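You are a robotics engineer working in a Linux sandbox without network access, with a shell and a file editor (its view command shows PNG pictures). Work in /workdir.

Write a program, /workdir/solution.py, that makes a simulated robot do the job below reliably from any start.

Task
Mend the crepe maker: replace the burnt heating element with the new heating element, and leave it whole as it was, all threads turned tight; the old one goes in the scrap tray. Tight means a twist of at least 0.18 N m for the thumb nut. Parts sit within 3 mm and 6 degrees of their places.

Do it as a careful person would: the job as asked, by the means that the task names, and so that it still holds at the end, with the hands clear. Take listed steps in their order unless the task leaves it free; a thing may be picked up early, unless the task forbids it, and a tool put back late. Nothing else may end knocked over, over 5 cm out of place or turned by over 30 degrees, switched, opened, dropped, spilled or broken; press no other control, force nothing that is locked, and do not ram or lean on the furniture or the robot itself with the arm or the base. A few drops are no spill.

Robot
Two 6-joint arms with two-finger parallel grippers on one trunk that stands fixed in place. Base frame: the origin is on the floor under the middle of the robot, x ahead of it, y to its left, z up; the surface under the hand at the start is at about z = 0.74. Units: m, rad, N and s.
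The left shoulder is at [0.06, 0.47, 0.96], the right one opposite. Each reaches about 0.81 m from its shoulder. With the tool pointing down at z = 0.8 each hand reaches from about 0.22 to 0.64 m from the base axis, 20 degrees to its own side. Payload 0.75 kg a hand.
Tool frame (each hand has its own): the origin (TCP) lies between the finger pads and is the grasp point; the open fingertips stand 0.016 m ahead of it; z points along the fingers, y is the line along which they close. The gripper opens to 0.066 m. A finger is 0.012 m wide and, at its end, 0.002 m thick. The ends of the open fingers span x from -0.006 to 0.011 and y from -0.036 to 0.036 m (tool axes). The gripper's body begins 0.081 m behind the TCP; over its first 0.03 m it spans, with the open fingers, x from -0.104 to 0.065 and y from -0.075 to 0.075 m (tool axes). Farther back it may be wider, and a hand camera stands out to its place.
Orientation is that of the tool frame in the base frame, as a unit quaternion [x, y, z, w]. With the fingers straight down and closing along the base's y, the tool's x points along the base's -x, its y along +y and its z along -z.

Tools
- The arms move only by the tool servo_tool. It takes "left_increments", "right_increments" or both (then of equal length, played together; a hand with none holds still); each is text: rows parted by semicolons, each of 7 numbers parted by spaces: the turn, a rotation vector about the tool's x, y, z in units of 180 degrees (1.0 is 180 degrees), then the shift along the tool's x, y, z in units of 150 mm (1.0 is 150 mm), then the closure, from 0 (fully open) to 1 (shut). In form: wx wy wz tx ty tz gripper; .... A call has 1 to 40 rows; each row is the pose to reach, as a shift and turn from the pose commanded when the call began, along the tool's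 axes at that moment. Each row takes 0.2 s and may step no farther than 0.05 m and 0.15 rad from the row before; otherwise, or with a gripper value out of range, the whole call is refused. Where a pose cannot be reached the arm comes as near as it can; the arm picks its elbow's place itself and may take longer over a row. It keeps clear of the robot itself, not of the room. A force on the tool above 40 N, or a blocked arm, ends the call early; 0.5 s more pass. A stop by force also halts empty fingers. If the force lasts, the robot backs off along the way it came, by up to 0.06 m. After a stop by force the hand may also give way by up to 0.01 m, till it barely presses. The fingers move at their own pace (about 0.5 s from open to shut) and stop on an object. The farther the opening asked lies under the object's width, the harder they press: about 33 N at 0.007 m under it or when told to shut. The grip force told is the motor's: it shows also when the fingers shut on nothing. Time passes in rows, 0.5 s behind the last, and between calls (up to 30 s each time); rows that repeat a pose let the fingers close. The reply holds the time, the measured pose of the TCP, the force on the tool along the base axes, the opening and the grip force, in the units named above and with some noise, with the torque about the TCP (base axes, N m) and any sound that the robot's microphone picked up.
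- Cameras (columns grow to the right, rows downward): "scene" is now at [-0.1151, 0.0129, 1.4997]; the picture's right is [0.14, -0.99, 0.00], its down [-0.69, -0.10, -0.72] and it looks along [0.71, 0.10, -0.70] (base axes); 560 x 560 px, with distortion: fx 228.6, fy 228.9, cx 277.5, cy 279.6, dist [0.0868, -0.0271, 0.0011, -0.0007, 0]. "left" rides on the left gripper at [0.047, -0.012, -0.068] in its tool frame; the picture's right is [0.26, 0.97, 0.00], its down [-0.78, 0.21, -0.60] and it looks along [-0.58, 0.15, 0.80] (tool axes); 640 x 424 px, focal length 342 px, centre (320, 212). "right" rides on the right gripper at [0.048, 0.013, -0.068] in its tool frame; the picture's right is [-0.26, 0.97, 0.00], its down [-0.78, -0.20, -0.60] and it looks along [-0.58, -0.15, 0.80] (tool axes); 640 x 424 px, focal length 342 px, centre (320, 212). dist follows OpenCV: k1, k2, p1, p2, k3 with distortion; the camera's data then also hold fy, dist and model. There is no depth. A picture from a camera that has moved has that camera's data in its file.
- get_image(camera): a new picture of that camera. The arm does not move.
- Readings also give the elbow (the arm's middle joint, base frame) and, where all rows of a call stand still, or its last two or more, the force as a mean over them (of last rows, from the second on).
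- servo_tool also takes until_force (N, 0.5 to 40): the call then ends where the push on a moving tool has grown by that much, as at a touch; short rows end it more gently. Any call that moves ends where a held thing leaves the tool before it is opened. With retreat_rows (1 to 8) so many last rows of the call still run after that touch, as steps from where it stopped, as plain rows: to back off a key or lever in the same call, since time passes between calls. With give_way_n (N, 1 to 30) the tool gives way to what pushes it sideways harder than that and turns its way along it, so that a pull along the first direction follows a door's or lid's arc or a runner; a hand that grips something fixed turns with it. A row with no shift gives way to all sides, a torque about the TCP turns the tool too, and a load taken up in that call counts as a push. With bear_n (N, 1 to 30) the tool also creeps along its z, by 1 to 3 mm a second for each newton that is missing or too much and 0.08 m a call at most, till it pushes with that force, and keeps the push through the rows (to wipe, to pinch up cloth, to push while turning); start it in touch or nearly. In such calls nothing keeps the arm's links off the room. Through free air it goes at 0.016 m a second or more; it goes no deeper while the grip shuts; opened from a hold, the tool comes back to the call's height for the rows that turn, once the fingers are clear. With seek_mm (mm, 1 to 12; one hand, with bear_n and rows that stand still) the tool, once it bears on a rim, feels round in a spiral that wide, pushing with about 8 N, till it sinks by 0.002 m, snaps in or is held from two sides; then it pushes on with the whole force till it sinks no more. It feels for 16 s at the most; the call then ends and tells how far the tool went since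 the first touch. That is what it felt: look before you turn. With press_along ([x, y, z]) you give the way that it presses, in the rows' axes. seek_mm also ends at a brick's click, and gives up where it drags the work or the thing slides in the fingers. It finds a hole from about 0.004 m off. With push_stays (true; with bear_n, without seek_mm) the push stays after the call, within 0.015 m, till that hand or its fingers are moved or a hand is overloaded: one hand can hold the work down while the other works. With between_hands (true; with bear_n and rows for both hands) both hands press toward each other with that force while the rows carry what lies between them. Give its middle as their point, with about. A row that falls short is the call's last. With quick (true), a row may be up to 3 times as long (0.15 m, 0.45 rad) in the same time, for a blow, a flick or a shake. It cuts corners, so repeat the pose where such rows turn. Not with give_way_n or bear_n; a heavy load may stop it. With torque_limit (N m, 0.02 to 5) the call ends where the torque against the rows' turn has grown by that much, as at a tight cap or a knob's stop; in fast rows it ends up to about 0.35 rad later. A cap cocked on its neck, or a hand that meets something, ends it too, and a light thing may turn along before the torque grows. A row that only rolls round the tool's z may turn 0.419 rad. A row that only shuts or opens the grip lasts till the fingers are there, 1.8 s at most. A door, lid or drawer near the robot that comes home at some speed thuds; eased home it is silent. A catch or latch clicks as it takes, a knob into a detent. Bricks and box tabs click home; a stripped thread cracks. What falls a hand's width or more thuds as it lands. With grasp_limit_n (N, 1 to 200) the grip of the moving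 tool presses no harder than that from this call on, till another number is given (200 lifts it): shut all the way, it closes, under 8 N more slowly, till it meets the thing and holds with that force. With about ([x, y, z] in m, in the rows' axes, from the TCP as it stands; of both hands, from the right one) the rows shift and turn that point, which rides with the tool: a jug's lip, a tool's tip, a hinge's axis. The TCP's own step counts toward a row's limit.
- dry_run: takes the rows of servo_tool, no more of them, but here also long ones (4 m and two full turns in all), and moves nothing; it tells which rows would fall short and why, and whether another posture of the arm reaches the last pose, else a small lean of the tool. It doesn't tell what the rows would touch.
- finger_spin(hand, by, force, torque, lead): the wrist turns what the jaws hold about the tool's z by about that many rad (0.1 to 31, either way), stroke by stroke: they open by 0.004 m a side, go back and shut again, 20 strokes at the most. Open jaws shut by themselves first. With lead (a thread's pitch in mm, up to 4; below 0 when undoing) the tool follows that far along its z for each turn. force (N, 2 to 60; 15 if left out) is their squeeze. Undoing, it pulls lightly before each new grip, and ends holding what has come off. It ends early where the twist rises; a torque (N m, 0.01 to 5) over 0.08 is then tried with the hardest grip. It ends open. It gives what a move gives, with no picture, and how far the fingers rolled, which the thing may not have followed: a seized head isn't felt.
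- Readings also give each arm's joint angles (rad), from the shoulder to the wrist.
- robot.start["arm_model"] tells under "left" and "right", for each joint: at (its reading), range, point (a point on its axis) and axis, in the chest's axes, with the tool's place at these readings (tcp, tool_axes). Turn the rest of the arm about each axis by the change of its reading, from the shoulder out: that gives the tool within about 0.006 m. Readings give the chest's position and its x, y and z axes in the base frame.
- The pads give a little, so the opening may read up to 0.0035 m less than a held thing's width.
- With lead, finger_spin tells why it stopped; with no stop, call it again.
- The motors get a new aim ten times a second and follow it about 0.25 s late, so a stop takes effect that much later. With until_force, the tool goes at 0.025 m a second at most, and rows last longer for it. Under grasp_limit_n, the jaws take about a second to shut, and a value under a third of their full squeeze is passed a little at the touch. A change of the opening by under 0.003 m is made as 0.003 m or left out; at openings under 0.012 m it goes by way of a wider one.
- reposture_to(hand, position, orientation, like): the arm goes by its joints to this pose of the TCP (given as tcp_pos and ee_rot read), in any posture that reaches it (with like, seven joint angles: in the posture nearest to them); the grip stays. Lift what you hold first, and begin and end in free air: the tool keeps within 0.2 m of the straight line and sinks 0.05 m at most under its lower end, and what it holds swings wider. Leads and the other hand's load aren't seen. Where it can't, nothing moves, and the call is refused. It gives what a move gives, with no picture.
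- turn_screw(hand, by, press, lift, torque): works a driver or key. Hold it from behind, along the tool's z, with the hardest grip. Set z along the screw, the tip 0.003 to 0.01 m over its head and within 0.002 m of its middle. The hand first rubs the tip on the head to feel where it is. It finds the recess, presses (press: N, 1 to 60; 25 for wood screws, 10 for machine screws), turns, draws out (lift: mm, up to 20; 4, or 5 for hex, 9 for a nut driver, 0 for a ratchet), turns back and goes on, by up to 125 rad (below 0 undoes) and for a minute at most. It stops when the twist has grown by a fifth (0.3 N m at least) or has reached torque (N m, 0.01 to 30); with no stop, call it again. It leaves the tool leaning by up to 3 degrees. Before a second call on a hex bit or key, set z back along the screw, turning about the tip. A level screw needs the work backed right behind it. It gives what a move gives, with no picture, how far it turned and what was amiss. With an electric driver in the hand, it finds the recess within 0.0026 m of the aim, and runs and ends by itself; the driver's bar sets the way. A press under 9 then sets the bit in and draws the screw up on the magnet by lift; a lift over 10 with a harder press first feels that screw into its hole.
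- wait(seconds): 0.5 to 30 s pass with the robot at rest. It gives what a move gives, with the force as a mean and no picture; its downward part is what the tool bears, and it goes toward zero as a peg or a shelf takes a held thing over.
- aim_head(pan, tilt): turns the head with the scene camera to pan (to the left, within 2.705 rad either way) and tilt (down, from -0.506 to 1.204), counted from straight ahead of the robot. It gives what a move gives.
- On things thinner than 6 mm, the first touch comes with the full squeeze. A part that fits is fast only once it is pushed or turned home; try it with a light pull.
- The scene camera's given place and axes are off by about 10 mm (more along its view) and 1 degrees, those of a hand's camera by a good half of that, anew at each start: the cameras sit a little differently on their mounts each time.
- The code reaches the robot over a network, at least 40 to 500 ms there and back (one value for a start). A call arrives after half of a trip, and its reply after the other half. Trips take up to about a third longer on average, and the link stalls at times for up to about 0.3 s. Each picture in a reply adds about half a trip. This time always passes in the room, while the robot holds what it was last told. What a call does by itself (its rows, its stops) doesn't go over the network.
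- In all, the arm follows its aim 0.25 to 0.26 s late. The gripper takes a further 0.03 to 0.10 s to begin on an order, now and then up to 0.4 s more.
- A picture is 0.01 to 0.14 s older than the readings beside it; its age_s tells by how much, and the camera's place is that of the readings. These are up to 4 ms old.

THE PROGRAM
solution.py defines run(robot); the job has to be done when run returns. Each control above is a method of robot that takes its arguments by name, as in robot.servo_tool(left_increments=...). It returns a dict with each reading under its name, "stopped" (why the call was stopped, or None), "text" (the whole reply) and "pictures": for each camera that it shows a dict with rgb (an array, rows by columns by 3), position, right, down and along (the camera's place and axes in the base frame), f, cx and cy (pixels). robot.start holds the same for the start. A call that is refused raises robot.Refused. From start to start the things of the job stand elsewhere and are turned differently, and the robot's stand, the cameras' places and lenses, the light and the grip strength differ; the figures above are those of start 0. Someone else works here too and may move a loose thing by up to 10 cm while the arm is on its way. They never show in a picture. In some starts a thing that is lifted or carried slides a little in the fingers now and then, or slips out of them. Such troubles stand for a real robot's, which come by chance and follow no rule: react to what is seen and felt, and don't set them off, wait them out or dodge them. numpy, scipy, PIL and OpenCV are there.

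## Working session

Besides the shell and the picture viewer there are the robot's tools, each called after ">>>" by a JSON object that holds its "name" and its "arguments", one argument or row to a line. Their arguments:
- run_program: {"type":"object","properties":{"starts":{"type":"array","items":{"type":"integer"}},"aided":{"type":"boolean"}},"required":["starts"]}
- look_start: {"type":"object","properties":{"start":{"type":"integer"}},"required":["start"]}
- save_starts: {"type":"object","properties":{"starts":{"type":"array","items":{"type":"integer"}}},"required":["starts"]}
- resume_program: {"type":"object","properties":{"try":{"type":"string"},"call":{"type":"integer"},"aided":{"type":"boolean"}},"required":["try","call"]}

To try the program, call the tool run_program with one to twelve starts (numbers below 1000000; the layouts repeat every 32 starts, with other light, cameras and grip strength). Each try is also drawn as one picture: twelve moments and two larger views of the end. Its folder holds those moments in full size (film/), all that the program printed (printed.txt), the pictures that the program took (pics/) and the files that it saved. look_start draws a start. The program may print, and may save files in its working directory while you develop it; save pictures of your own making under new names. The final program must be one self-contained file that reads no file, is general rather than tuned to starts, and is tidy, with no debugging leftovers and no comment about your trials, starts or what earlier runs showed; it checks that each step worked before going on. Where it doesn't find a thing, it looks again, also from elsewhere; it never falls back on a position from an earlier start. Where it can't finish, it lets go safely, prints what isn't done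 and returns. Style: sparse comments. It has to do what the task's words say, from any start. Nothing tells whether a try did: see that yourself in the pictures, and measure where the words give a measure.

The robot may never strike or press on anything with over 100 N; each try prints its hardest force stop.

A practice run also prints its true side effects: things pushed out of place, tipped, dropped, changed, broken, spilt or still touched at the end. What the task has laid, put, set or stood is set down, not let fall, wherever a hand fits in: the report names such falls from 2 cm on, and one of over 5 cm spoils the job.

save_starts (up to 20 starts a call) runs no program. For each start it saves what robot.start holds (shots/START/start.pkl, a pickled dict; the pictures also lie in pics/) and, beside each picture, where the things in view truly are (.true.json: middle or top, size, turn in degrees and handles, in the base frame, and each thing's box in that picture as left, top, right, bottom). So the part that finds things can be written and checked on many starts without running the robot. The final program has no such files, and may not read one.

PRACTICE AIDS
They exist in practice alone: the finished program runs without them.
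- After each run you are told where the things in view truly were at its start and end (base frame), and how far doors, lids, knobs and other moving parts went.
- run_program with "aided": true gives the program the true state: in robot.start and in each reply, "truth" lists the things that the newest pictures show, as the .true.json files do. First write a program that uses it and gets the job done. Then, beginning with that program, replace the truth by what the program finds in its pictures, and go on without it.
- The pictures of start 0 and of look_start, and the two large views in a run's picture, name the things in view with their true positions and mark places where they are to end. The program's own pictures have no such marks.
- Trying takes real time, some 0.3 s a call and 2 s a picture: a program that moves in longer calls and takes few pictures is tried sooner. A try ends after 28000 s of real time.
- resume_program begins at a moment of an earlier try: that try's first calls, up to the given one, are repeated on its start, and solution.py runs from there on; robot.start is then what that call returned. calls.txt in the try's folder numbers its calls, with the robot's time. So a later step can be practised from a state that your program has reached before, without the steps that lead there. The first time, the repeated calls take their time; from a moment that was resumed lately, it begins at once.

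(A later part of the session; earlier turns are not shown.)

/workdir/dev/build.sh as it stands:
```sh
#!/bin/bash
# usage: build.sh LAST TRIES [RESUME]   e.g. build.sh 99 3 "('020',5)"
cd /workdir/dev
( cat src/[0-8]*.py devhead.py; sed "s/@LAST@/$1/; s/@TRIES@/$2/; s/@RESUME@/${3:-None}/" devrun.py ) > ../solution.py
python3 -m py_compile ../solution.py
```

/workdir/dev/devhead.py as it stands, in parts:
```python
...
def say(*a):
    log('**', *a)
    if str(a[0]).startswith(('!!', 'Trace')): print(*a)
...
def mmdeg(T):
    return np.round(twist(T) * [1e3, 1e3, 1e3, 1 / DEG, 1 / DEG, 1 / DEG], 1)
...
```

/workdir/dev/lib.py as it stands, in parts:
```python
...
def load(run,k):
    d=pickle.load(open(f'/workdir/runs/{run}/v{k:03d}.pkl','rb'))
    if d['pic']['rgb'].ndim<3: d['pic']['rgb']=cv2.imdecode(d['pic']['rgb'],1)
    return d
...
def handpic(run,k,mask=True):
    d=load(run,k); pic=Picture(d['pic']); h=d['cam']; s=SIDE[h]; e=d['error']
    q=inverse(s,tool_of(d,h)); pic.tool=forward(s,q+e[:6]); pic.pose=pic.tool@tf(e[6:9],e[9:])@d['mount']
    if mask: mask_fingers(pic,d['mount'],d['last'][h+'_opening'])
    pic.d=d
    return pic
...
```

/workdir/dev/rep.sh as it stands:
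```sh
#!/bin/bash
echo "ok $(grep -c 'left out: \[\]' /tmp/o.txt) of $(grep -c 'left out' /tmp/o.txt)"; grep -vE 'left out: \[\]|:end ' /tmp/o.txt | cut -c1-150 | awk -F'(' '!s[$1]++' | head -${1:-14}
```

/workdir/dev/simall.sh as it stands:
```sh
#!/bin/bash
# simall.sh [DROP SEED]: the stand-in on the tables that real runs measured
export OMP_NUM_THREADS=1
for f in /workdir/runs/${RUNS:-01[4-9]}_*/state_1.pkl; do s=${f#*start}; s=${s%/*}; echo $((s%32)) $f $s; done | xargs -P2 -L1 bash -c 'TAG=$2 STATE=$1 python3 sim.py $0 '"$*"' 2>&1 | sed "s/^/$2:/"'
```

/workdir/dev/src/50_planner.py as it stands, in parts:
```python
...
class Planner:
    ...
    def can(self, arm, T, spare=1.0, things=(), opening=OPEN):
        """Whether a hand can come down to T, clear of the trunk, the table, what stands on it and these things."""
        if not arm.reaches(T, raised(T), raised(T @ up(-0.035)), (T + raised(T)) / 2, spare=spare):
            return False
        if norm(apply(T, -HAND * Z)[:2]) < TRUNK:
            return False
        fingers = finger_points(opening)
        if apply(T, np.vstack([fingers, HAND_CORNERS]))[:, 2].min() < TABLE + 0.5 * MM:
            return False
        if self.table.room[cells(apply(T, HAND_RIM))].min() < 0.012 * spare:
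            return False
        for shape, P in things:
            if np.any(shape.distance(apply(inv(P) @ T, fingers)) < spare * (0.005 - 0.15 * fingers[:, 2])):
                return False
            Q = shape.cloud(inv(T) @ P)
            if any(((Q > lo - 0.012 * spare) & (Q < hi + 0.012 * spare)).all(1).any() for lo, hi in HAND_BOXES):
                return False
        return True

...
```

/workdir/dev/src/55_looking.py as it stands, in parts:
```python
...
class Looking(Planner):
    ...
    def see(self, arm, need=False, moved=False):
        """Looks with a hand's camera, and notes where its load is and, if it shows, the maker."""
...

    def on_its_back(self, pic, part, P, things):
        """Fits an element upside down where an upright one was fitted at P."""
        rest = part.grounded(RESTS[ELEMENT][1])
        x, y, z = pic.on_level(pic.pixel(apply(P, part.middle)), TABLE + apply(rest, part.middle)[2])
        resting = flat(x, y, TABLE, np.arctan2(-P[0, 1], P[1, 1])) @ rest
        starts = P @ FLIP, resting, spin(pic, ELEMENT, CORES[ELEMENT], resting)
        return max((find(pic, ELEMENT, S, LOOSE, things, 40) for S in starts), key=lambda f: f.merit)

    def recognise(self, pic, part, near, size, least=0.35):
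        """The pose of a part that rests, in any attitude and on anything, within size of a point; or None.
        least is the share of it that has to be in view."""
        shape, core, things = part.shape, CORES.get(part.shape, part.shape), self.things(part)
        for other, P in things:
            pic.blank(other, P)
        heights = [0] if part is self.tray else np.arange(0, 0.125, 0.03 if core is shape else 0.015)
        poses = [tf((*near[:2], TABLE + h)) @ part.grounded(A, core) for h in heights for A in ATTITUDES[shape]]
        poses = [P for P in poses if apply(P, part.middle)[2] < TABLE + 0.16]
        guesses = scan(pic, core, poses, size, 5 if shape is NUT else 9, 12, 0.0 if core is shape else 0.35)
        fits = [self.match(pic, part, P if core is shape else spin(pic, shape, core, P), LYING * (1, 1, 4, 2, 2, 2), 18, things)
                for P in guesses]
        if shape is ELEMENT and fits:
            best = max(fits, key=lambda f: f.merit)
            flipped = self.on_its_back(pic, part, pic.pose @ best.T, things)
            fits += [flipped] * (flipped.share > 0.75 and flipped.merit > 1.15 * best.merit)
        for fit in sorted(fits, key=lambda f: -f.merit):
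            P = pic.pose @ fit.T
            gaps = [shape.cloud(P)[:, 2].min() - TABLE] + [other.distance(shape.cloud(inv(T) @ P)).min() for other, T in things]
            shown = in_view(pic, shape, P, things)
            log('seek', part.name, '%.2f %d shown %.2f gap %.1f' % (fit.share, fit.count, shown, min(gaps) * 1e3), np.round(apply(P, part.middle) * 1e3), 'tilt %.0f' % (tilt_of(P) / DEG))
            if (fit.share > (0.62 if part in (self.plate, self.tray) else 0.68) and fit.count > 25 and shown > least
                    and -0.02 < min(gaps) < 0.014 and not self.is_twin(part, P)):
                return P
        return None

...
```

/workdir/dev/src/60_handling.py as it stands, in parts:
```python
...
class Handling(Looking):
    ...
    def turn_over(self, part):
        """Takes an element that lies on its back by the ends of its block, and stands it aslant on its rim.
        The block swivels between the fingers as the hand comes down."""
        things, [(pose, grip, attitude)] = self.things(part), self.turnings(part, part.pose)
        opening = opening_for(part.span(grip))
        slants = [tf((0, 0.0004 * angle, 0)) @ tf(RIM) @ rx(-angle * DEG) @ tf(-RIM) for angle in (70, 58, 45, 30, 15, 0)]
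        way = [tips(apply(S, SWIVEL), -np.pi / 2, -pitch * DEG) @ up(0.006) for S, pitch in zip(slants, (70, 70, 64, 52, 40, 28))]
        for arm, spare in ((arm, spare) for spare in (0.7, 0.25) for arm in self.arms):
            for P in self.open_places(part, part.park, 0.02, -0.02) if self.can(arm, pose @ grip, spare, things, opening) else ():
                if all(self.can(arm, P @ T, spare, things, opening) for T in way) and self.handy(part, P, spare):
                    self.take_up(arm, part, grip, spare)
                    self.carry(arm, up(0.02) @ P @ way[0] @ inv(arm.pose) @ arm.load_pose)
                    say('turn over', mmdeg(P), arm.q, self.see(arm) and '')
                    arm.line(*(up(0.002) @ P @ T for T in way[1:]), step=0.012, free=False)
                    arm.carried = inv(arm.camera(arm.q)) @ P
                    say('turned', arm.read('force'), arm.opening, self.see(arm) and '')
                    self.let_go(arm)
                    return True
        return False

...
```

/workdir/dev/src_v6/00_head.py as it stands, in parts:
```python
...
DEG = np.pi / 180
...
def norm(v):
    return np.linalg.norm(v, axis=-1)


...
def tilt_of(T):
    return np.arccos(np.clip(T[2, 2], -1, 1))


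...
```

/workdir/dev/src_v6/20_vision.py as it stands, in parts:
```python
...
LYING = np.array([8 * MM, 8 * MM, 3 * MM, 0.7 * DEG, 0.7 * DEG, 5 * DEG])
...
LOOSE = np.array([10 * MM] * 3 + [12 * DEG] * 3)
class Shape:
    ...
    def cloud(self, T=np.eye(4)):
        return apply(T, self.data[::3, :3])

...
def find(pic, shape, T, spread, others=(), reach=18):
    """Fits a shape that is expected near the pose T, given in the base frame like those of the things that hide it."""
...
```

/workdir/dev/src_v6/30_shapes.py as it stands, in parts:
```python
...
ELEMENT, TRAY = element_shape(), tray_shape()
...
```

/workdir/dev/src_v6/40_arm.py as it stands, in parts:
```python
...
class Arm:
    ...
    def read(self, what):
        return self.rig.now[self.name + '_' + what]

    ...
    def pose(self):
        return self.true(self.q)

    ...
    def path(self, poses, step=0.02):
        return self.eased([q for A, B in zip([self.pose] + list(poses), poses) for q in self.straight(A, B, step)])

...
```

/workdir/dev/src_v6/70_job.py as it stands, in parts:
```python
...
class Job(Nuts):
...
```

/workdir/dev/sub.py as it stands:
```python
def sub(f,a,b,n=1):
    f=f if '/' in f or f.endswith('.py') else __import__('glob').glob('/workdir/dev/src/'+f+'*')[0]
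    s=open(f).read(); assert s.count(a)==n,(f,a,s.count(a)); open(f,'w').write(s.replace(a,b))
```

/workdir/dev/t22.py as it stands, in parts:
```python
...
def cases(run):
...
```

```bash
cd /workdir/dev; sleep 100; cat /tmp/t24.txt; ps aux | grep t24 | head -3
```

```text
152
018_start103 90 burnt ok 8.6s true tilt 173  0.96 555 shown 1.00 gap -0.2 [653. 606. 752.] tilt 173
018_start103 91 burnt ok 8.6s true tilt 173  0.98 547 shown 1.00 gap -1.3 [653. 606. 751.] tilt 173
018_start103 92 burnt ok 8.6s true tilt 173  0.96 556 shown 1.00 gap -1.2 [653. 606. 751.] tilt 173
018_start103 93 burnt ok 8.9s true tilt 173  0.98 542 shown 1.00 gap -1.3 [654. 606. 751.] tilt 173
018_start103 95 burnt ok 8.7s true tilt 173  0.99 580 shown 1.00 gap -0.4 [653. 606. 752.] tilt 173
018_start103 96 burnt ok 8.4s true tilt 173  0.97 541 shown 1.00 gap -1.7 [654. 606. 751.] tilt 173
018_start103 98 burnt ok 12.1s true tilt 173  0.98 568 shown 1.00 gap -0.9 [654. 607. 751.] tilt 173
018_start103 99 burnt ok 11.6s true tilt 173  0.97 538 shown 1.00 gap -1.9 [654. 607. 751.] tilt 173
018_start103 209 burnt ok 12.1s true tilt 173  0.98 575 shown 1.00 gap 0.2 [654. 607. 753.] tilt 173
018_start103 210 burnt ok 11.9s true tilt 173  0.98 550 shown 1.00 gap -0.0 [656. 608. 753.] tilt 173
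018_start103 213 burnt ok 9.2s true tilt 173  0.97 572 shown 1.00 gap 0.2 [654. 607. 752.] tilt 172
018_start103 214 burnt ok 9.2s true tilt 173  0.97 544 shown 1.00 gap 0.0 [656. 607. 753.] tilt 173
018_start103 217 burnt ok 8.9s true tilt 173  0.98 579 shown 1.00 gap 0.4 [655. 607. 753.] tilt 173
018_start103 218 burnt ok 8.6s true tilt 173  0.98 549 shown 1.00 gap 0.1 [656. 607. 753.] tilt 173
018_start103 221 burnt ok 8.5s true tilt 173  0.98 580 shown 0.99 gap 0.4 [655. 608. 753.] tilt 173
018_start103 222 burnt ok 8.8s true tilt 173  0.97 543 shown 1.00 gap 0.5 [656. 607. 753.] tilt 173
018_start103 225 burnt ok 8.4s true tilt 173  0.97 575 shown 1.00 gap 0.2 [654. 608. 752.] tilt 173
018_start103 226 burnt ok 9.1s true tilt 173  0.97 543 shown 1.00 gap -0.0 [655. 607. 753.] tilt 173
018_start103 229 burnt ok 8.6s true tilt 173  0.97 572 shown 1.00 gap 0.5 [654. 607. 753.] tilt 173
018_start103 230 burnt ok 9.3s true tilt 173  0.97 543 shown 1.00 gap 0.1 [656. 607. 753.] tilt 173
018_start108 90 burnt ok 8.4s true tilt 173  0.95 439 shown 1.00 gap 2.7 [695. 364. 756.] tilt 173
018_start108 92 burnt ok 8.6s true tilt 173  1.00 627 shown 1.00 gap 2.9 [695. 364. 756.] tilt 173
018_start108 93 burnt ok 8.8s true tilt 173  0.96 526 shown 1.00 gap 2.3 [694. 363. 755.] tilt 173
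018_start108 95 burnt ok 8.5s true tilt 173  0.93 443 shown 1.00 gap 2.3 [694. 363. 755.] tilt 173
018_start108 96 burnt ok 8.7s true tilt 173  0.98 559 shown 1.00 gap 1.9 [694. 363. 755.] tilt 173
018_start108 227 burnt ok 8.4s true tilt 173  0.98 525 shown 1.00 gap 1.3 [460. 519. 753.] tilt 173
018_start108 228 burnt ok 8.2s true tilt 173  0.98 567 shown 1.00 gap 1.0 [461. 519. 753.] tilt 173
018_start108 232 burnt FALSE 7.6s true tilt 173  0.93 483 shown 0.94 gap 3.8 [459. 511. 751.] tilt 6
018_start108 233 burnt ok 8.8s true tilt 173  0.99 578 shown 1.00 gap 0.6 [459. 510. 753.] tilt 173
018_start108 237 burnt ok 8.1s true tilt 173  0.99 564 shown 1.00 gap 0.4 [582. 400. 753.] tilt 173
018_start108 238 burnt ok 9.2s true tilt 173  0.98 557 shown 1.00 gap 1.1 [582. 399. 753.] tilt 173
018_start112 88 burnt ok 8.1s true tilt 173  0.94 502 shown 1.00 gap 0.7 [672. 371. 754.] tilt 173
018_start112 89 burnt ok 6.6s true tilt 173  0.90 454 shown 1.00 gap 0.3 [672. 371. 753.] tilt 173
018_start112 93 burnt ok 8.5s true tilt 173  0.92 474 shown 1.00 gap 0.8 [685. 468. 753.] tilt 173
018_start112 94 burnt ok 8.2s true tilt 173  0.93 486 shown 1.00 gap 0.4 [685. 468. 753.] tilt 173
018_start112 96 burnt ok 8.8s true tilt 173  0.91 447 shown 1.00 gap 0.7 [685. 468. 753.] tilt 173
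018_start112 97 burnt ok 8.2s true tilt 173  0.91 480 shown 1.00 gap 0.5 [685. 469. 753.] tilt 173
018_start112 99 burnt ok 9.1s true tilt 173  0.94 463 shown 1.00 gap 0.4 [685. 468. 753.] tilt 173
018_start112 100 burnt ok 8.1s true tilt 173  0.93 487 shown 1.00 gap 0.4 [685. 469. 753.] tilt 173
018_start112 102 burnt ok 8.6s true tilt 173  0.94 466 shown 1.00 gap 0.5 [685. 468. 753.] tilt 173
018_start112 103 burnt ok 8.4s true tilt 173  0.92 479 shown 1.00 gap 0.7 [686. 468. 753.] tilt 173
018_start112 209 burnt ok 9.0s true tilt 173  0.91 473 shown 1.00 gap 0.2 [684. 470. 753.] tilt 173
018_start112 210 burnt ok 8.6s true tilt 173  0.93 493 shown 1.00 gap 0.5 [685. 470. 753.] tilt 173
018_start112 213 burnt ok 8.7s true tilt 173  0.93 488 shown 1.00 gap 0.1 [684. 469. 753.] tilt 173
018_start112 214 burnt ok 8.0s true tilt 173  0.95 493 shown 1.00 gap 0.3 [685. 470. 753.] tilt 173
018_start112 217 burnt ok 8.1s true tilt 173  0.91 479 shown 1.00 gap 0.6 [684. 470. 753.] tilt 173
018_start112 218 burnt ok 8.3s true tilt 173  0.93 482 shown 1.00 gap 0.3 [685. 470. 753.] tilt 173
018_start112 221 burnt ok 9.1s true tilt 173  0.90 475 shown 1.00 gap 0.0 [684. 469. 752.] tilt 173
018_start112 222 burnt ok 8.3s true tilt 173  0.92 480 shown 1.00 gap 0.9 [685. 470. 753.] tilt 173
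018_start112 225 burnt ok 8.6s true tilt 173  0.92 483 shown 1.00 gap -0.1 [684. 469. 752.] tilt 173
018_start112 226 burnt ok 8.8s true tilt 173  0.92 485 shown 1.00 gap 0.4 [685. 470. 753.] tilt 173
018_start112 229 burnt ok 8.7s true tilt 173  0.90 472 shown 1.00 gap -0.0 [684. 469. 753.] tilt 173
018_start112 230 burnt ok 7.8s true tilt 173  0.93 493 shown 1.00 gap 0.3 [685. 470. 753.] tilt 173
018_start114 96 burnt ok 8.0s true tilt 173  0.99 524 shown 1.00 gap 0.2 [571. 467. 753.] tilt 173
018_start114 97 burnt ok 7.9s true tilt 173  0.99 607 shown 1.00 gap -0.1 [572. 467. 753.] tilt 173
018_start118 93 burnt ok 7.7s true tilt 173  0.98 548 shown 1.00 gap 1.6 [524. 666. 754.] tilt 173
018_start118 94 burnt ok 8.1s true tilt 173  0.96 579 shown 1.00 gap 1.2 [523. 666. 754.] tilt 173
018_start118 98 burnt ok 7.8s true tilt 173  0.97 562 shown 1.00 gap 1.3 [536. 641. 753.] tilt 173
018_start118 99 burnt ok 8.9s true tilt 173  0.96 545 shown 1.00 gap 1.9 [536. 640. 754.] tilt 172
018_start121 83 burnt ok 8.6s true tilt 173  0.95 513 shown 0.99 gap -0.2 [417. 573. 752.] tilt 173
018_start121 84 burnt ok 8.9s true tilt 173  0.99 519 shown 0.98 gap -0.0 [418. 573. 752.] tilt 172
018_start121 88 burnt ok 8.3s true tilt 173  0.95 513 shown 1.00 gap 0.4 [416. 583. 751.] tilt 172
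018_start121 89 burnt ok 8.1s true tilt 173  0.97 540 shown 0.98 gap 0.1 [416. 583. 752.] tilt 172
018_start121 93 burnt ok 7.8s true tilt 173  0.96 525 shown 1.00 gap -0.0 [413. 579. 752.] tilt 172
018_start121 94 burnt ok 8.6s true tilt 173  0.95 527 shown 0.99 gap 0.1 [413. 579. 752.] tilt 172
018_start123 91 burnt ok 8.4s true tilt 173  0.97 509 shown 0.99 gap -0.8 [637. 405. 751.] tilt 173
018_start123 92 burnt ok 7.5s true tilt 173  0.95 495 shown 1.00 gap -0.7 [637. 405. 752.] tilt 173
018_start123 93 burnt ok 8.2s true tilt 173  0.98 524 shown 1.00 gap -0.9 [637. 406. 751.] tilt 172
018_start123 94 burnt ok 7.8s true tilt 173  0.98 509 shown 1.00 gap -0.3 [637. 405. 752.] tilt 173
018_start123 217 burnt ok 8.6s true tilt 173  0.98 573 shown 1.00 gap 0.4 [397. -60. 753.] tilt 172
018_start123 218 burnt ok 8.5s true tilt 173  0.99 580 shown 1.00 gap -0.4 [396. -59. 753.] tilt 173
018_start124 80 burnt ok 8.8s true tilt 173  0.99 554 shown 1.00 gap 1.3 [352. 750. 753.] tilt 172
018_start124 81 burnt ok 7.8s true tilt 173  0.99 598 shown 1.00 gap 1.5 [352. 751. 754.] tilt 172
018_start125 83 burnt ok 8.7s true tilt 173  0.99 543 shown 1.00 gap 0.9 [366. 580. 754.] tilt 173
018_start125 84 burnt ok 8.4s true tilt 173  0.98 541 shown 1.00 gap 0.6 [366. 580. 754.] tilt 173
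018_start125 88 burnt ok 9.0s true tilt 173  0.99 540 shown 1.00 gap 0.8 [355. 562. 753.] tilt 172
018_start125 89 burnt ok 8.6s true tilt 173  1.00 572 shown 1.00 gap 0.8 [355. 562. 753.] tilt 173
018_start125 93 burnt ok 8.6s true tilt 173  0.99 569 shown 1.00 gap 0.3 [342. 581. 753.] tilt 173
018_start125 94 burnt ok 7.9s true tilt 173  1.00 575 shown 1.00 gap 0.2 [342. 581. 753.] tilt 173
018_start129 103 burnt ok 7.5s true tilt 173  0.98 566 shown 1.00 gap -2.1 [483. 637. 751.] tilt 173
018_start129 104 burnt ok 7.6s true tilt 173  0.98 555 shown 1.00 gap -1.1 [483. 636. 751.] tilt 172
018_start129 108 burnt ok 7.8s true tilt 173  0.99 535 shown 1.00 gap -2.6 [470. 639. 751.] tilt 173
018_start129 109 burnt ok 8.1s true tilt 173  0.99 563 shown 1.00 gap -1.7 [471. 637. 751.] tilt 173
018_start129 113 burnt ok 7.7s true tilt 173  0.97 560 shown 1.00 gap -1.7 [471. 635. 751.] tilt 173
018_start129 114 burnt ok 8.1s true tilt 173  0.98 565 shown 1.00 gap -1.3 [473. 634. 751.] tilt 173
018_start130 85 burnt ok 8.5s true tilt 173  0.99 539 shown 1.00 gap 0.7 [387. 636. 753.] tilt 172
018_start130 86 burnt ok 8.1s true tilt 173  0.97 543 shown 1.00 gap 0.9 [386. 635. 753.] tilt 172
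Counter({'ok': 110, 'FALSE': 1})
agent    13552  0.0  0.0   4320  2640 ?        S    13:50   0:00 grep t24
```

```bash
cd /workdir/dev; cat > t25.py <<'E'
from t22 import *
from t12 import R
job=Job(R)
def one(c):
    run,k,P,tag=c
    if load(run,k)['cam']=='scene' or tilt_of(P)>1: return None
    pic=handpic(run,k)
    tr=[t for t in pic.d['truth'] or [] if 'element' in t['name'] and norm(np.array(t['centre'][:2])-P[:2,3])<0.04]
    if tr and tr[0]['tilt']>90: return None
    a=max((find(pic,ELEMENT,P,s,(),40) for s in (LOOSE,LYING)),key=lambda f:f.count); b=job.on_its_back(pic,job.new,pic.pose@a.T,())
    return b.merit/(abs(a.merit)+1e-9),'%s %3d %-6s up %.2f %3d merit %4d  flip %.2f %3d merit %4d tilt %.0f'%(run,k,tag,a.share,a.count,a.merit,b.share,b.count,b.merit,tilt_of(pic.pose@a.T)/DEG)
if __name__=='__main__':
    cv2.setNumThreads(1)
    C=[c for d in sorted(glob.glob('/workdir/runs/01[678]_*')) for c in cases(os.path.basename(d))]
    C=[c for c in C if c[0] not in ('018_start103','018_start112','017_start91')]
    with mp.Pool(2) as p: r=[x for x in p.map(one,C,1) if x]
    print(len(r))
    for a,s in sorted(r,reverse=True)[:12]: print('%.2f'%a,s)
E
OMP_NUM_THREADS=1 timeout 560 python3 t25.py
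```

```text
160
3.15 016_start69 114 first  up 0.57 294 merit   74  flip 0.67 461 merit  236 tilt 40
2.05 016_start69  49 first  up 0.58 235 merit   62  flip 0.62 321 merit  128 tilt 39
1.82 016_start65  37 first  up 0.57 232 merit   58  flip 0.62 277 merit  106 tilt 48
1.19 016_start65  21 second up 0.72 424 merit  256  flip 0.75 452 merit  304 tilt 1
0.96 016_start65  20 first  up 0.78 411 merit  293  flip 0.75 418 merit  281 tilt 3
0.85 016_start68 112 first  up 0.99 488 merit  484  flip 0.92 453 merit  413 tilt 5
0.81 016_start69  13 spot   up 0.97 347 merit  334  flip 0.77 389 merit  271 tilt 1
0.78 018_start129  15 second up 0.99 514 merit  511  flip 0.82 508 merit  397 tilt 0
0.77 018_start121  13 spot   up 0.93 344 merit  318  flip 0.73 385 merit  246 tilt 1
0.76 018_start130  19 second up 0.85 434 merit  360  flip 0.74 426 merit  274 tilt 5
0.75 018_start124  87 second up 0.98 513 merit  502  flip 0.81 496 merit  377 tilt 0
0.75 018_start118  19 first  up 0.84 373 merit  299  flip 0.75 339 merit  223 tilt 5
```

```bash
cd /workdir/dev; cat > /tmp/e.py <<'E'
from sub import sub
sub('55','''            best = max(fits, key=lambda f: f.merit)
            flipped = self.on_its_back(pic, part, pic.pose @ best.T, things)
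            fits += [flipped] * (flipped.share > 0.75 and flipped.merit > 1.15 * best.merit)
''','''            flipped = self.on_its_back(pic, part, pic.pose @ max(fits, key=lambda f: f.merit).T, things)
            fits += [flipped] * (flipped.share > 0.75)
''')
sub('55','''            return False
        points = part.shape.cloud()
''','''            return False
        if part.shape is ELEMENT and not part.fitted and fit.share < 0.85 and P[2, 2] > 0:
            if self.on_its_back(pic, part, P).merit > 1.2 * fit.merit:
                return False
        points = part.shape.cloud()
''')
sub('55',"def on_its_back(self, pic, part, P, things):","def on_its_back(self, pic, part, P, things=()):")
sub('60',"""                    say('turn over', mmdeg(P), arm.q, self.see(arm) and '')
""","""                    say('turn over', mmdeg(P), arm.q)
""")
sub('60',"""                    say('turned', arm.read('force'), arm.opening, self.see(arm) and '')
""","""                    say('turned', arm.read('force'), arm.opening)
""")
E
python3 - < /tmp/e.py; grep -n "load\|maker" ../runs/018_start129/log.txt | head -0; grep -B8 -A12 'turn over' ../runs/018_start129/log.txt | cut -c1-170 | head -80
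```

```text
#304 690.0 servo_ left=5 L[405.7 685.5 786.9] F[2.5, 5.6, -6.3] T[0.1, 0.06, -0.04] op 39.7/32   rt2538
#305 pic 100 left
load 0.92 316 18 [-0.5 -0.1  0.6  0.4 -0.6 -0.2] tilt 1.1
maker 0.00 0 12 [0. 0. 0. 0. 0. 0.] [ 0.  0. -0.  0.  0.  0.]
#306 697.8 servo_ left=33 L[515.9 619.5 913.2] F[0.9, 0.7, 1.7] T[-0.02, 0.08, -0.09] op 39.7/33   rt2571
#307 pic 101 left
load 0.83 247 18 [ 1.9 -1.7 -4.4 -3.5 -0.5 -1.3] tilt 112.4
maker 0.00 0 12 [0. 0. 0. 0. 0. 0.] [0. 0. 0. 0. 0. 0.]
** turn over [ 475.  640.  740.   -0.   -0. -120.] [-0.7318  0.4394  1.9729  1.6976  1.0414  0.7122] 
#308 703.3 servo_ left=22 L[403.1 681.7 765.6] F[-5.7, -3.6, 8.2] T[-0.38, -0.12, -0.18] op 39.7/33   rt2595
#309 pic 102 left
load 0.58 188 18 [ 2.5  6.8  5.1  1.7 -2.   0.1] tilt 2.6
load 0.75 227 60 [-2.3  8.   2.5  2.5  2.2  0.8] tilt 3.4
maker 0.00 0 12 [0. 0. 0. 0. 0. 0.] [ 0.  0. -0.  0.  0.  0.]
** turned [-5.7, -3.6, 8.2] 0.0397 
#310 705.0 servo_ left=1 L[408.3 682.  764.7] F[-6.3, -2.7, 14.5] T[-0.38, 0.09, -0.16] op 39.7/33   rt2604
#311 706.1 servo_ left=2 L[409.8 681.9 765.9] F[-0.5, 0.6, 0.3] T[0.09, 0.14, 0.07] op 39.7/33   rt2608
#312 707.1 servo_ left=1 L[410.  681.  766.3] F[-1.4, -1.4, -0.6] T[0.1, 0.01, 0.09] op 57.6/0   rt2611
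#313 708.5 servo_ left=4 L[396.  686.7 795.4] F[4.1, 2.7, -4.1] T[0.09, -0.03, 0.07] op 57.6/0   rt2615
** !! FLIPPED True 313
#314 714.5 servo_ left=27 L[458.7 608.9 974.9] F[-8.3, -3.0, -2.3] T[-0.05, -0.12, 0.11] op 65.6/0   rt2630
--
#353 817.0 servo_ left=3 L[403.4 680.5 789.5] F[2.0, 5.1, -6.6] T[0.12, -0.01, 0.06] op 39.7/34   rt2980
#354 pic 116 left
load 0.93 424 18 [ 0.6 -0.4 -0.4 -0.1  0.1 -0. ] tilt 172.7
maker 0.00 0 12 [0. 0. 0. 0. 0. 0.] [-0.  0. -0.  0.  0.  0.]
#355 825.0 servo_ left=34 L[514.8 615.7 913.1] F[0.6, 1.5, 1.9] T[-0.03, 0.04, -0.1] op 39.7/34   rt3020
#356 pic 117 left
load 0.92 421 18 [ 0.3 -0.4 -0.   0.1 -0.  -0.2] tilt 70.6
maker 1.00 6 12 [0. 0. 0. 0. 0. 0.] [-0.   5.3  2.2 -0.1  0.1 -0.2]
** turn over [ 475.  640.  740.   -0.   -0. -120.] [-0.728   0.437   1.9803  1.6987  1.0471  0.7139] 
#357 830.6 servo_ left=22 L[403.9 683.5 764.5] F[-3.9, -3.5, 3.4] T[-0.27, -0.16, -0.12] op 39.7/33   rt3047
#358 pic 118 left
load 0.93 277 18 [-2.9  7.2  1.3 -0.3 -0.3  0.4] tilt 0.4
maker 0.00 0 12 [0. 0. 0. 0. 0. 0.] [ 0.  0. -0.  0.  0.  0.]
** turned [-3.9, -3.5, 3.4] 0.0397 
#359 832.0 servo_ left=1 L[407.3 682.6 761. ] F[-6.5, -3.6, 11.5] T[-0.26, 0.25, -0.15] op 39.7/33   rt3054
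#360 833.0 servo_ left=2 L[408.4 683.3 761.4] F[-0.1, 0.5, -1.8] T[0.01, 0.06, 0.0] op 39.7/33   rt3059
#361 834.1 servo_ left=1 L[409.9 682.3 762.1] F[-0.9, -1.4, 0.1] T[0.1, 0.07, 0.07] op 57.6/0   rt3062
#362 835.5 servo_ left=4 L[397.  690.9 793.2] F[4.0, 3.9, -5.7] T[0.11, -0.05, 0.02] op 57.6/0   rt3066
#363 841.4 servo_ left=26 L[456.3 607.4 973.9] F[-7.9, -2.6, -1.8] T[0.01, -0.08, 0.1] op 65.6/0   rt3077
#364 pic 119 left
maker 0.00 0 12 [0. 0. 0. 0. 0. 0.] [ 0. -0. -0.  0.  0.  0.]
```

```bash
cd /workdir/dev; (RUNS='01[678]' timeout 570 ./simall.sh > /tmp/o.txt; ./rep.sh)
```

```text
ok 28 of 28
65:1 !! FLIPPED False 198
65:1 !! FLIPPED True 224
65:1 !! REYAWED
65:1 !! RIGHTED 288
65:1 !! FUMBLE plate left 5
68:4 !! FLIPPED False 194
68:4 !! FLIPPED True 220
68:4 !! RIGHTED 254
68:4 !! FUMBLE plate left 0
69:5 !! FLIPPED False 195
69:5 !! FLIPPED True 221
69:5 !! REYAWED
69:5 !! RIGHTED 285
70:6 !! FLIPPED True 214
```

```bash
cd /workdir/dev; grep -c "on_its_back\|TRUNK\|on_top" src/*.py; head -12 sim.py | cut -c1-200; ./build.sh 99 6; (RUNS='01[678]' timeout 560 ./simall.sh > /tmp/o.txt; ./rep.sh)
```

```text
src/00_head.py:0
src/10_kin.py:0
src/20_vision.py:0
src/30_shapes.py:0
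src/40_arm.py:0
src/45_table.py:0
src/50_planner.py:3
src/55_looking.py:4
src/60_handling.py:1
src/65_nuts.py:0
src/70_job.py:0
src/90_run.py:0
"""Kinematic stand-in: runs solution.py against an ideal robot. usage: sim.py START [DROP_CHANCE SEED]"""
import sys,os,pickle,json,numpy as np,types,time
from scipy.spatial.transform import Rotation as Rot
start=int(sys.argv[1]); CH=float(sys.argv[2]) if len(sys.argv)>2 else 0; rng=np.random.default_rng([start,int(sys.argv[3]) if len(sys.argv)>3 else 0])
D='/tmp/sim_start'+os.environ.get('TAG',str(start)); os.makedirs(D,exist_ok=True); os.chdir(D)
for f in os.listdir('.'): os.remove(f)
S=types.ModuleType('s'); exec(compile(open('/workdir/solution.py').read(),'solution.py','exec'),S.__dict__)
sys.path.insert(0,'/workdir/dev'); from lay import layout
from numpy import pi
tf,inv,up,rx,ry,rz,flat,apply,norm,TABLE=S.tf,S.inv,S.up,S.rx,S.ry,S.rz,S.flat,S.apply,S.norm,S.TABLE
class Refused(Exception): pass
J=[None]; L=layout(start)
ok 28 of 28
68:4 !! put the plate back: the plate is not down in its seat (call 320)
82:18 !! put the plate back: the plate is not down in its seat (call 328)
114:18 !! put the plate back: the plate is not down in its seat (call 326)
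```

>>> {"name": "run_program", "arguments": {
  "starts": [160,163,164,166,168,169,173,175,177,180,183,184],
  "aided": false
}}

```text
start 160: the program ran to its end; ended at 1298 s after 572 calls; force stops 0; side effects: none; picture: runs/019_start160/film.png
truly, at the start (base frame, m): crepe maker housing middle [0.451, 0.2, 0.801], turned -79.0 degrees; heating element middle [0.361, -0.094, 0.752], turned -8.0 degrees; crepe plate middle [0.451, 0.2, 0.834], turned -79.0 degrees; thumb nut middle [0.427, 0.328, 0.858], turned -79.0 degrees; thumb nut middle [0.475, 0.072, 0.858], turned -79.0 degrees; maker scrap top [0.6, -0.17, 0.744], turned -90.0 degrees; scrap tray middle [0.6, -0.17, 0.751], turned -90.0 degrees
truly, at the end (base frame, m): crepe maker housing middle [0.455, 0.199, 0.801], turned -77.0 degrees; crepe plate middle [0.455, 0.197, 0.834], turned -77.0 degrees; thumb nut middle [0.426, 0.325, 0.858], turned 72.0 degrees; thumb nut middle [0.484, 0.072, 0.858], turned -99.0 degrees; burnt heating element middle [0.602, -0.171, 0.756], turned -104.0 degrees; maker scrap top [0.6, -0.17, 0.744], turned -90.0 degrees; strawberry crepe roll middle [0.365, -0.965, 0.75], turned 0.0 degrees
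end 572 1297.6 5129

start 163: the program ran to its end; ended at 2395 s after 898 calls; force stops 2, the hardest at 42 N; side effects: maker plate is still touched; picture: runs/019_start163/film.png
truly, at the start (base frame, m): crepe maker housing middle [0.476, 0.076, 0.801], turned -87.0 degrees; heating element middle [0.35, -0.212, 0.752], turned -178.0 degrees; crepe plate middle [0.476, 0.076, 0.834], turned -87.0 degrees; thumb nut middle [0.468, 0.206, 0.858], turned -87.0 degrees; thumb nut middle [0.483, -0.054, 0.858], turned -87.0 degrees; maker scrap top [0.6, -0.27, 0.744], turned -90.0 degrees; scrap tray middle [0.6, -0.27, 0.751], turned -90.0 degrees
truly, at the end (base frame, m): 
!! draw the maker within reach: the fingers missed the ear of the plate (call 33)
!! draw the maker within reach: the fingers missed the ear of the plate (call 42)
!! draw the maker within reach: the fingers missed the ear of the plate (call 51)
!! lay the new element ready: a move was cut short (out of reach) (call 108)
!! take the left thumb nut off: the left thumb nut has slipped out of the fingers (call 166)
!! screw the left thumb nut tight: the left thumb nut does not get tight (call 573)
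!! screw the left thumb nut tight: the left thumb nut does not get tight (call 650)
!! screw the left thumb nut tight: the left thumb nut does not get tight (call 725)
!! screw the left thumb nut tight: a move was cut short (stopped in row 1 (left hand): the force on the tool passed its limit at 40 N (the readings are from after the stop); the commanded pose is now the measured one) (call 731)
!! screw the left thumb nut tight: the left thumb nut does not get tight (call 815)
!! screw the left thumb nut tight: the left thumb nut does not get tight (call 898)

start 164: the program ran to its end; ended at 1176 s after 553 calls; force stops 0; side effects: none; picture: runs/019_start164/film.png
truly, at the start (base frame, m): crepe maker housing middle [0.491, 0.162, 0.801], turned -121.0 degrees; heating element middle [0.37, -0.231, 0.752], turned -165.0 degrees; crepe plate middle [0.491, 0.162, 0.834], turned -121.0 degrees; thumb nut middle [0.558, 0.273, 0.858], turned -121.0 degrees; thumb nut middle [0.425, 0.05, 0.858], turned -121.0 degrees; maker scrap top [0.65, -0.27, 0.744], turned -90.0 degrees
truly, at the end (base frame, m): crepe maker housing middle [0.481, 0.169, 0.801], turned -121.0 degrees; crepe plate middle [0.481, 0.169, 0.834], turned -120.0 degrees; thumb nut middle [0.548, 0.28, 0.858], turned 37.0 degrees; thumb nut middle [0.415, 0.057, 0.858], turned 64.0 degrees; burnt heating element middle [0.654, -0.266, 0.756], turned -90.0 degrees; maker scrap top [0.65, -0.27, 0.744], turned -90.0 degrees
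end 553 1175.4 4659

start 166: the program ran to its end; ended at 1281 s after 664 calls; force stops 3, the hardest at 40 N; side effects: none; picture: runs/019_start166/film.png
truly, at the start (base frame, m): crepe maker housing middle [0.5, 0.137, 0.801], turned -82.0 degrees; heating element middle [0.417, -0.407, 0.752], turned -151.0 degrees; crepe plate middle [0.5, 0.137, 0.834], turned -82.0 degrees; thumb nut middle [0.481, 0.266, 0.858], turned -82.0 degrees; thumb nut middle [0.519, 0.009, 0.858], turned -82.0 degrees; maker scrap top [0.65, -0.27, 0.744], turned -90.0 degrees
truly, at the end (base frame, m): crepe maker housing middle [0.499, 0.142, 0.801], turned -81.0 degrees; crepe plate middle [0.5, 0.143, 0.834], turned -81.0 degrees; thumb nut middle [0.479, 0.271, 0.858], turned -147.0 degrees; thumb nut middle [0.519, 0.014, 0.858], turned 165.0 degrees; burnt heating element middle [0.657, -0.271, 0.756], turned -74.0 degrees; maker scrap top [0.65, -0.27, 0.744], turned -90.0 degrees
!! screw the right thumb nut tight: the right thumb nut has slipped out of the fingers (call 486)
end 664 1280.7 5222

start 168: the program ran to its end; ended at 1333 s after 651 calls; force stops 0; side effects: none; picture: runs/019_start168/film.png
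truly, at the start (base frame, m): crepe maker housing middle [0.454, 0.227, 0.801], turned -82.0 degrees; heating element middle [0.341, -0.048, 0.752], turned -84.0 degrees; crepe plate middle [0.454, 0.227, 0.834], turned -82.0 degrees; thumb nut middle [0.436, 0.355, 0.858], turned -82.0 degrees; thumb nut middle [0.473, 0.098, 0.858], turned -82.0 degrees; maker scrap top [0.6, -0.27, 0.744], turned -90.0 degrees; scrap tray middle [0.6, -0.27, 0.751], turned -90.0 degrees
truly, at the end (base frame, m): crepe maker housing middle [0.461, 0.233, 0.801], turned -79.0 degrees; crepe plate middle [0.462, 0.232, 0.834], turned -79.0 degrees; thumb nut middle [0.436, 0.36, 0.858], turned 143.0 degrees; thumb nut middle [0.487, 0.105, 0.858], turned -138.0 degrees; burnt heating element middle [0.602, -0.267, 0.756], turned -134.0 degrees; maker scrap top [0.6, -0.27, 0.744], turned -90.0 degrees
!! put the clamp bar back: the clamp bar has slipped out of the fingers (call 268)
!! put the clamp bar back: the clamp bar has slipped out of the fingers (call 313)
!! put the plate back: the plate has slipped out of the fingers (call 416)
end 651 1333.3 5380

start 169: the program ran to its end; ended at 1337 s after 623 calls; force stops 0; side effects: none; picture: runs/019_start169/film.png
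truly, at the start (base frame, m): crepe maker housing middle [0.495, 0.075, 0.801], turned -101.0 degrees; heating element middle [0.363, -0.225, 0.752], turned 68.0 degrees; crepe plate middle [0.495, 0.075, 0.834], turned -101.0 degrees; thumb nut middle [0.519, 0.202, 0.858], turned -101.0 degrees; thumb nut middle [0.47, -0.053, 0.858], turned -101.0 degrees; maker scrap top [0.6, -0.32, 0.744], turned -90.0 degrees
truly, at the end (base frame, m): crepe maker housing middle [0.501, 0.082, 0.801], turned -103.0 degrees; crepe plate middle [0.501, 0.082, 0.834], turned -103.0 degrees; thumb nut middle [0.531, 0.209, 0.858], turned 102.0 degrees; thumb nut middle [0.471, -0.044, 0.858], turned -149.0 degrees; burnt heating element middle [0.601, -0.316, 0.756], turned -134.0 degrees; maker scrap top [0.6, -0.32, 0.744], turned -90.0 degrees
end 623 1337.0 5585

start 173: the program ran to its end; ended at 1625 s after 780 calls; force stops 0; side effects: none; picture: runs/019_start173/film.png
truly, at the start (base frame, m): crepe maker housing middle [0.427, 0.055, 0.801], turned -71.0 degrees; heating element middle [0.367, -0.446, 0.752], turned 107.0 degrees; crepe plate middle [0.427, 0.055, 0.834], turned -71.0 degrees; thumb nut middle [0.385, 0.178, 0.858], turned -71.0 degrees; thumb nut middle [0.47, -0.068, 0.858], turned -71.0 degrees; maker scrap top [0.6, -0.37, 0.744], turned -90.0 degrees; leaflet middle [0.712, 0.087, 0.873], turned -92.0 degrees; scrap tray middle [0.6, -0.37, 0.751], turned -90.0 degrees
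truly, at the end (base frame, m): crepe maker housing middle [0.421, 0.078, 0.801], turned -71.0 degrees; crepe plate middle [0.42, 0.076, 0.834], turned -71.0 degrees; thumb nut middle [0.379, 0.201, 0.858], turned 61.0 degrees; thumb nut middle [0.463, -0.045, 0.858], turned -71.0 degrees; burnt heating element middle [0.603, -0.369, 0.756], turned 150.0 degrees; maker scrap top [0.6, -0.37, 0.744], turned -90.0 degrees
!! lay the new element ready: the new element has slipped out of the fingers (call 82)
!! lay the new element ready: the new element is not where it was (call 93)
!! screw the left thumb nut tight: the left thumb nut has slipped out of the fingers (call 490)
!! lay the burnt element in the scrap tray: the burnt element has slipped out of the fingers (call 696)
end 780 1624.7 6801

start 175: the program ran to its end; ended at 1255 s after 639 calls; force stops 1, the hardest at 40 N; side effects: none; picture: runs/019_start175/film.png
truly, at the start (base frame, m): crepe maker housing middle [0.531, 0.15, 0.801], turned -96.0 degrees; heating element middle [0.384, -0.398, 0.752], turned -68.0 degrees; crepe plate middle [0.531, 0.15, 0.834], turned -96.0 degrees; thumb nut middle [0.545, 0.279, 0.858], turned -96.0 degrees; thumb nut middle [0.516, 0.021, 0.858], turned -96.0 degrees; maker scrap top [0.65, -0.32, 0.744], turned -90.0 degrees
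truly, at the end (base frame, m): crepe maker housing middle [0.534, 0.158, 0.801], turned -96.0 degrees; crepe plate middle [0.535, 0.158, 0.834], turned -96.0 degrees; thumb nut middle [0.547, 0.288, 0.858], turned 70.0 degrees; thumb nut middle [0.521, 0.029, 0.858], turned -139.0 degrees; burnt heating element middle [0.655, -0.318, 0.756], turned -119.0 degrees; maker scrap top [0.65, -0.32, 0.744], turned -90.0 degrees
!! lay the new element ready: the new element has slipped out of the fingers (call 77)
!! plug the new element in: the new element has slipped out of the fingers (call 271)
!! screw the left thumb nut tight: the left thumb nut is not where it was (call 462)
end 639 1254.7 5132

start 177: the program ran to its end; ended at 1224 s after 623 calls; force stops 1, the hardest at 40 N; side effects: none; picture: runs/019_start177/film.png
truly, at the start (base frame, m): crepe maker housing middle [0.51, 0.134, 0.801], turned -50.0 degrees; heating element middle [0.411, -0.187, 0.752], turned -51.0 degrees; crepe plate middle [0.51, 0.134, 0.834], turned -50.0 degrees; thumb nut middle [0.427, 0.233, 0.858], turned -50.0 degrees; thumb nut middle [0.594, 0.034, 0.858], turned -50.0 degrees; maker scrap top [0.65, -0.32, 0.744], turned -90.0 degrees
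truly, at the end (base frame, m): crepe maker housing middle [0.507, 0.127, 0.801], turned -62.0 degrees; crepe plate middle [0.507, 0.127, 0.834], turned -62.0 degrees; thumb nut middle [0.446, 0.242, 0.858], turned 47.0 degrees; thumb nut middle [0.568, 0.012, 0.858], turned -72.0 degrees; burnt heating element middle [0.654, -0.315, 0.756], turned -119.0 degrees; maker scrap top [0.65, -0.32, 0.744], turned -90.0 degrees
!! screw the left thumb nut tight: the left thumb nut is not where it was (call 423)
end 623 1223.8 5027

start 180: the program ran to its end; ended at 1129 s after 594 calls; force stops 0; side effects: none; picture: runs/019_start180/film.png
truly, at the start (base frame, m): crepe maker housing middle [0.423, 0.142, 0.801], turned -94.0 degrees; heating element middle [0.37, -0.317, 0.752], turned -73.0 degrees; crepe plate middle [0.423, 0.142, 0.834], turned -94.0 degrees; thumb nut middle [0.433, 0.271, 0.858], turned -94.0 degrees; thumb nut middle [0.414, 0.012, 0.858], turned -94.0 degrees; maker scrap top [0.6, -0.27, 0.744], turned -90.0 degrees; scrap tray middle [0.6, -0.27, 0.751], turned -90.0 degrees
truly, at the end (base frame, m): crepe maker housing middle [0.414, 0.146, 0.801], turned -96.0 degrees; crepe plate middle [0.415, 0.145, 0.834], turned -96.0 degrees; thumb nut middle [0.428, 0.276, 0.858], turned 77.0 degrees; thumb nut middle [0.4, 0.017, 0.858], turned -143.0 degrees; burnt heating element middle [0.6, -0.267, 0.756], turned -179.0 degrees; maker scrap top [0.6, -0.27, 0.744], turned -90.0 degrees
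end 594 1129.3 4570

start 183: the program ran to its end; ended at 1067 s after 580 calls; force stops 0; side effects: none; picture: runs/019_start183/film.png
truly, at the start (base frame, m): crepe maker housing middle [0.421, 0.274, 0.801], turned -96.0 degrees; heating element middle [0.342, -0.189, 0.752], turned 34.0 degrees; crepe plate middle [0.421, 0.274, 0.834], turned -96.0 degrees; thumb nut middle [0.434, 0.403, 0.858], turned -96.0 degrees; thumb nut middle [0.408, 0.144, 0.858], turned -96.0 degrees; maker scrap top [0.6, -0.17, 0.744], turned -90.0 degrees; scrap tray middle [0.6, -0.17, 0.751], turned -90.0 degrees
truly, at the end (base frame, m): crepe maker housing middle [0.415, 0.277, 0.801], turned -96.0 degrees; crepe plate middle [0.415, 0.275, 0.834], turned -95.0 degrees; thumb nut middle [0.428, 0.406, 0.858], turned 75.0 degrees; thumb nut middle [0.402, 0.147, 0.858], turned -162.0 degrees; burnt heating element middle [0.6, -0.17, 0.756], turned -106.0 degrees; maker scrap top [0.6, -0.17, 0.744], turned -90.0 degrees; strawberry crepe roll middle [0.365, -0.965, 0.75], turned 0.0 degrees
!! put the clamp bar back: the clamp bar is not down in its seat (call 282)
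end 580 1066.7 4534

start 184: the program ran to its end; ended at 1138 s after 617 calls; force stops 0; side effects: none; picture: runs/019_start184/film.png
truly, at the start (base frame, m): crepe maker housing middle [0.51, 0.249, 0.801], turned -143.0 degrees; heating element middle [0.379, -0.1, 0.752], turned -69.0 degrees; crepe plate middle [0.51, 0.249, 0.834], turned -143.0 degrees; thumb nut middle [0.614, 0.327, 0.858], turned -143.0 degrees; thumb nut middle [0.406, 0.171, 0.858], turned -143.0 degrees; maker scrap top [0.65, -0.27, 0.744], turned -90.0 degrees
truly, at the end (base frame, m): crepe maker housing middle [0.502, 0.255, 0.801], turned -141.0 degrees; crepe plate middle [0.502, 0.253, 0.834], turned -141.0 degrees; thumb nut middle [0.603, 0.337, 0.858], turned 48.0 degrees; thumb nut middle [0.401, 0.173, 0.858], turned -176.0 degrees; burnt heating element middle [0.652, -0.266, 0.756], turned -119.0 degrees; maker scrap top [0.65, -0.27, 0.744], turned -90.0 degrees
!! pull the burnt element out: the burnt element has slipped out of the fingers (call 242)
end 617 1137.5 4943
```

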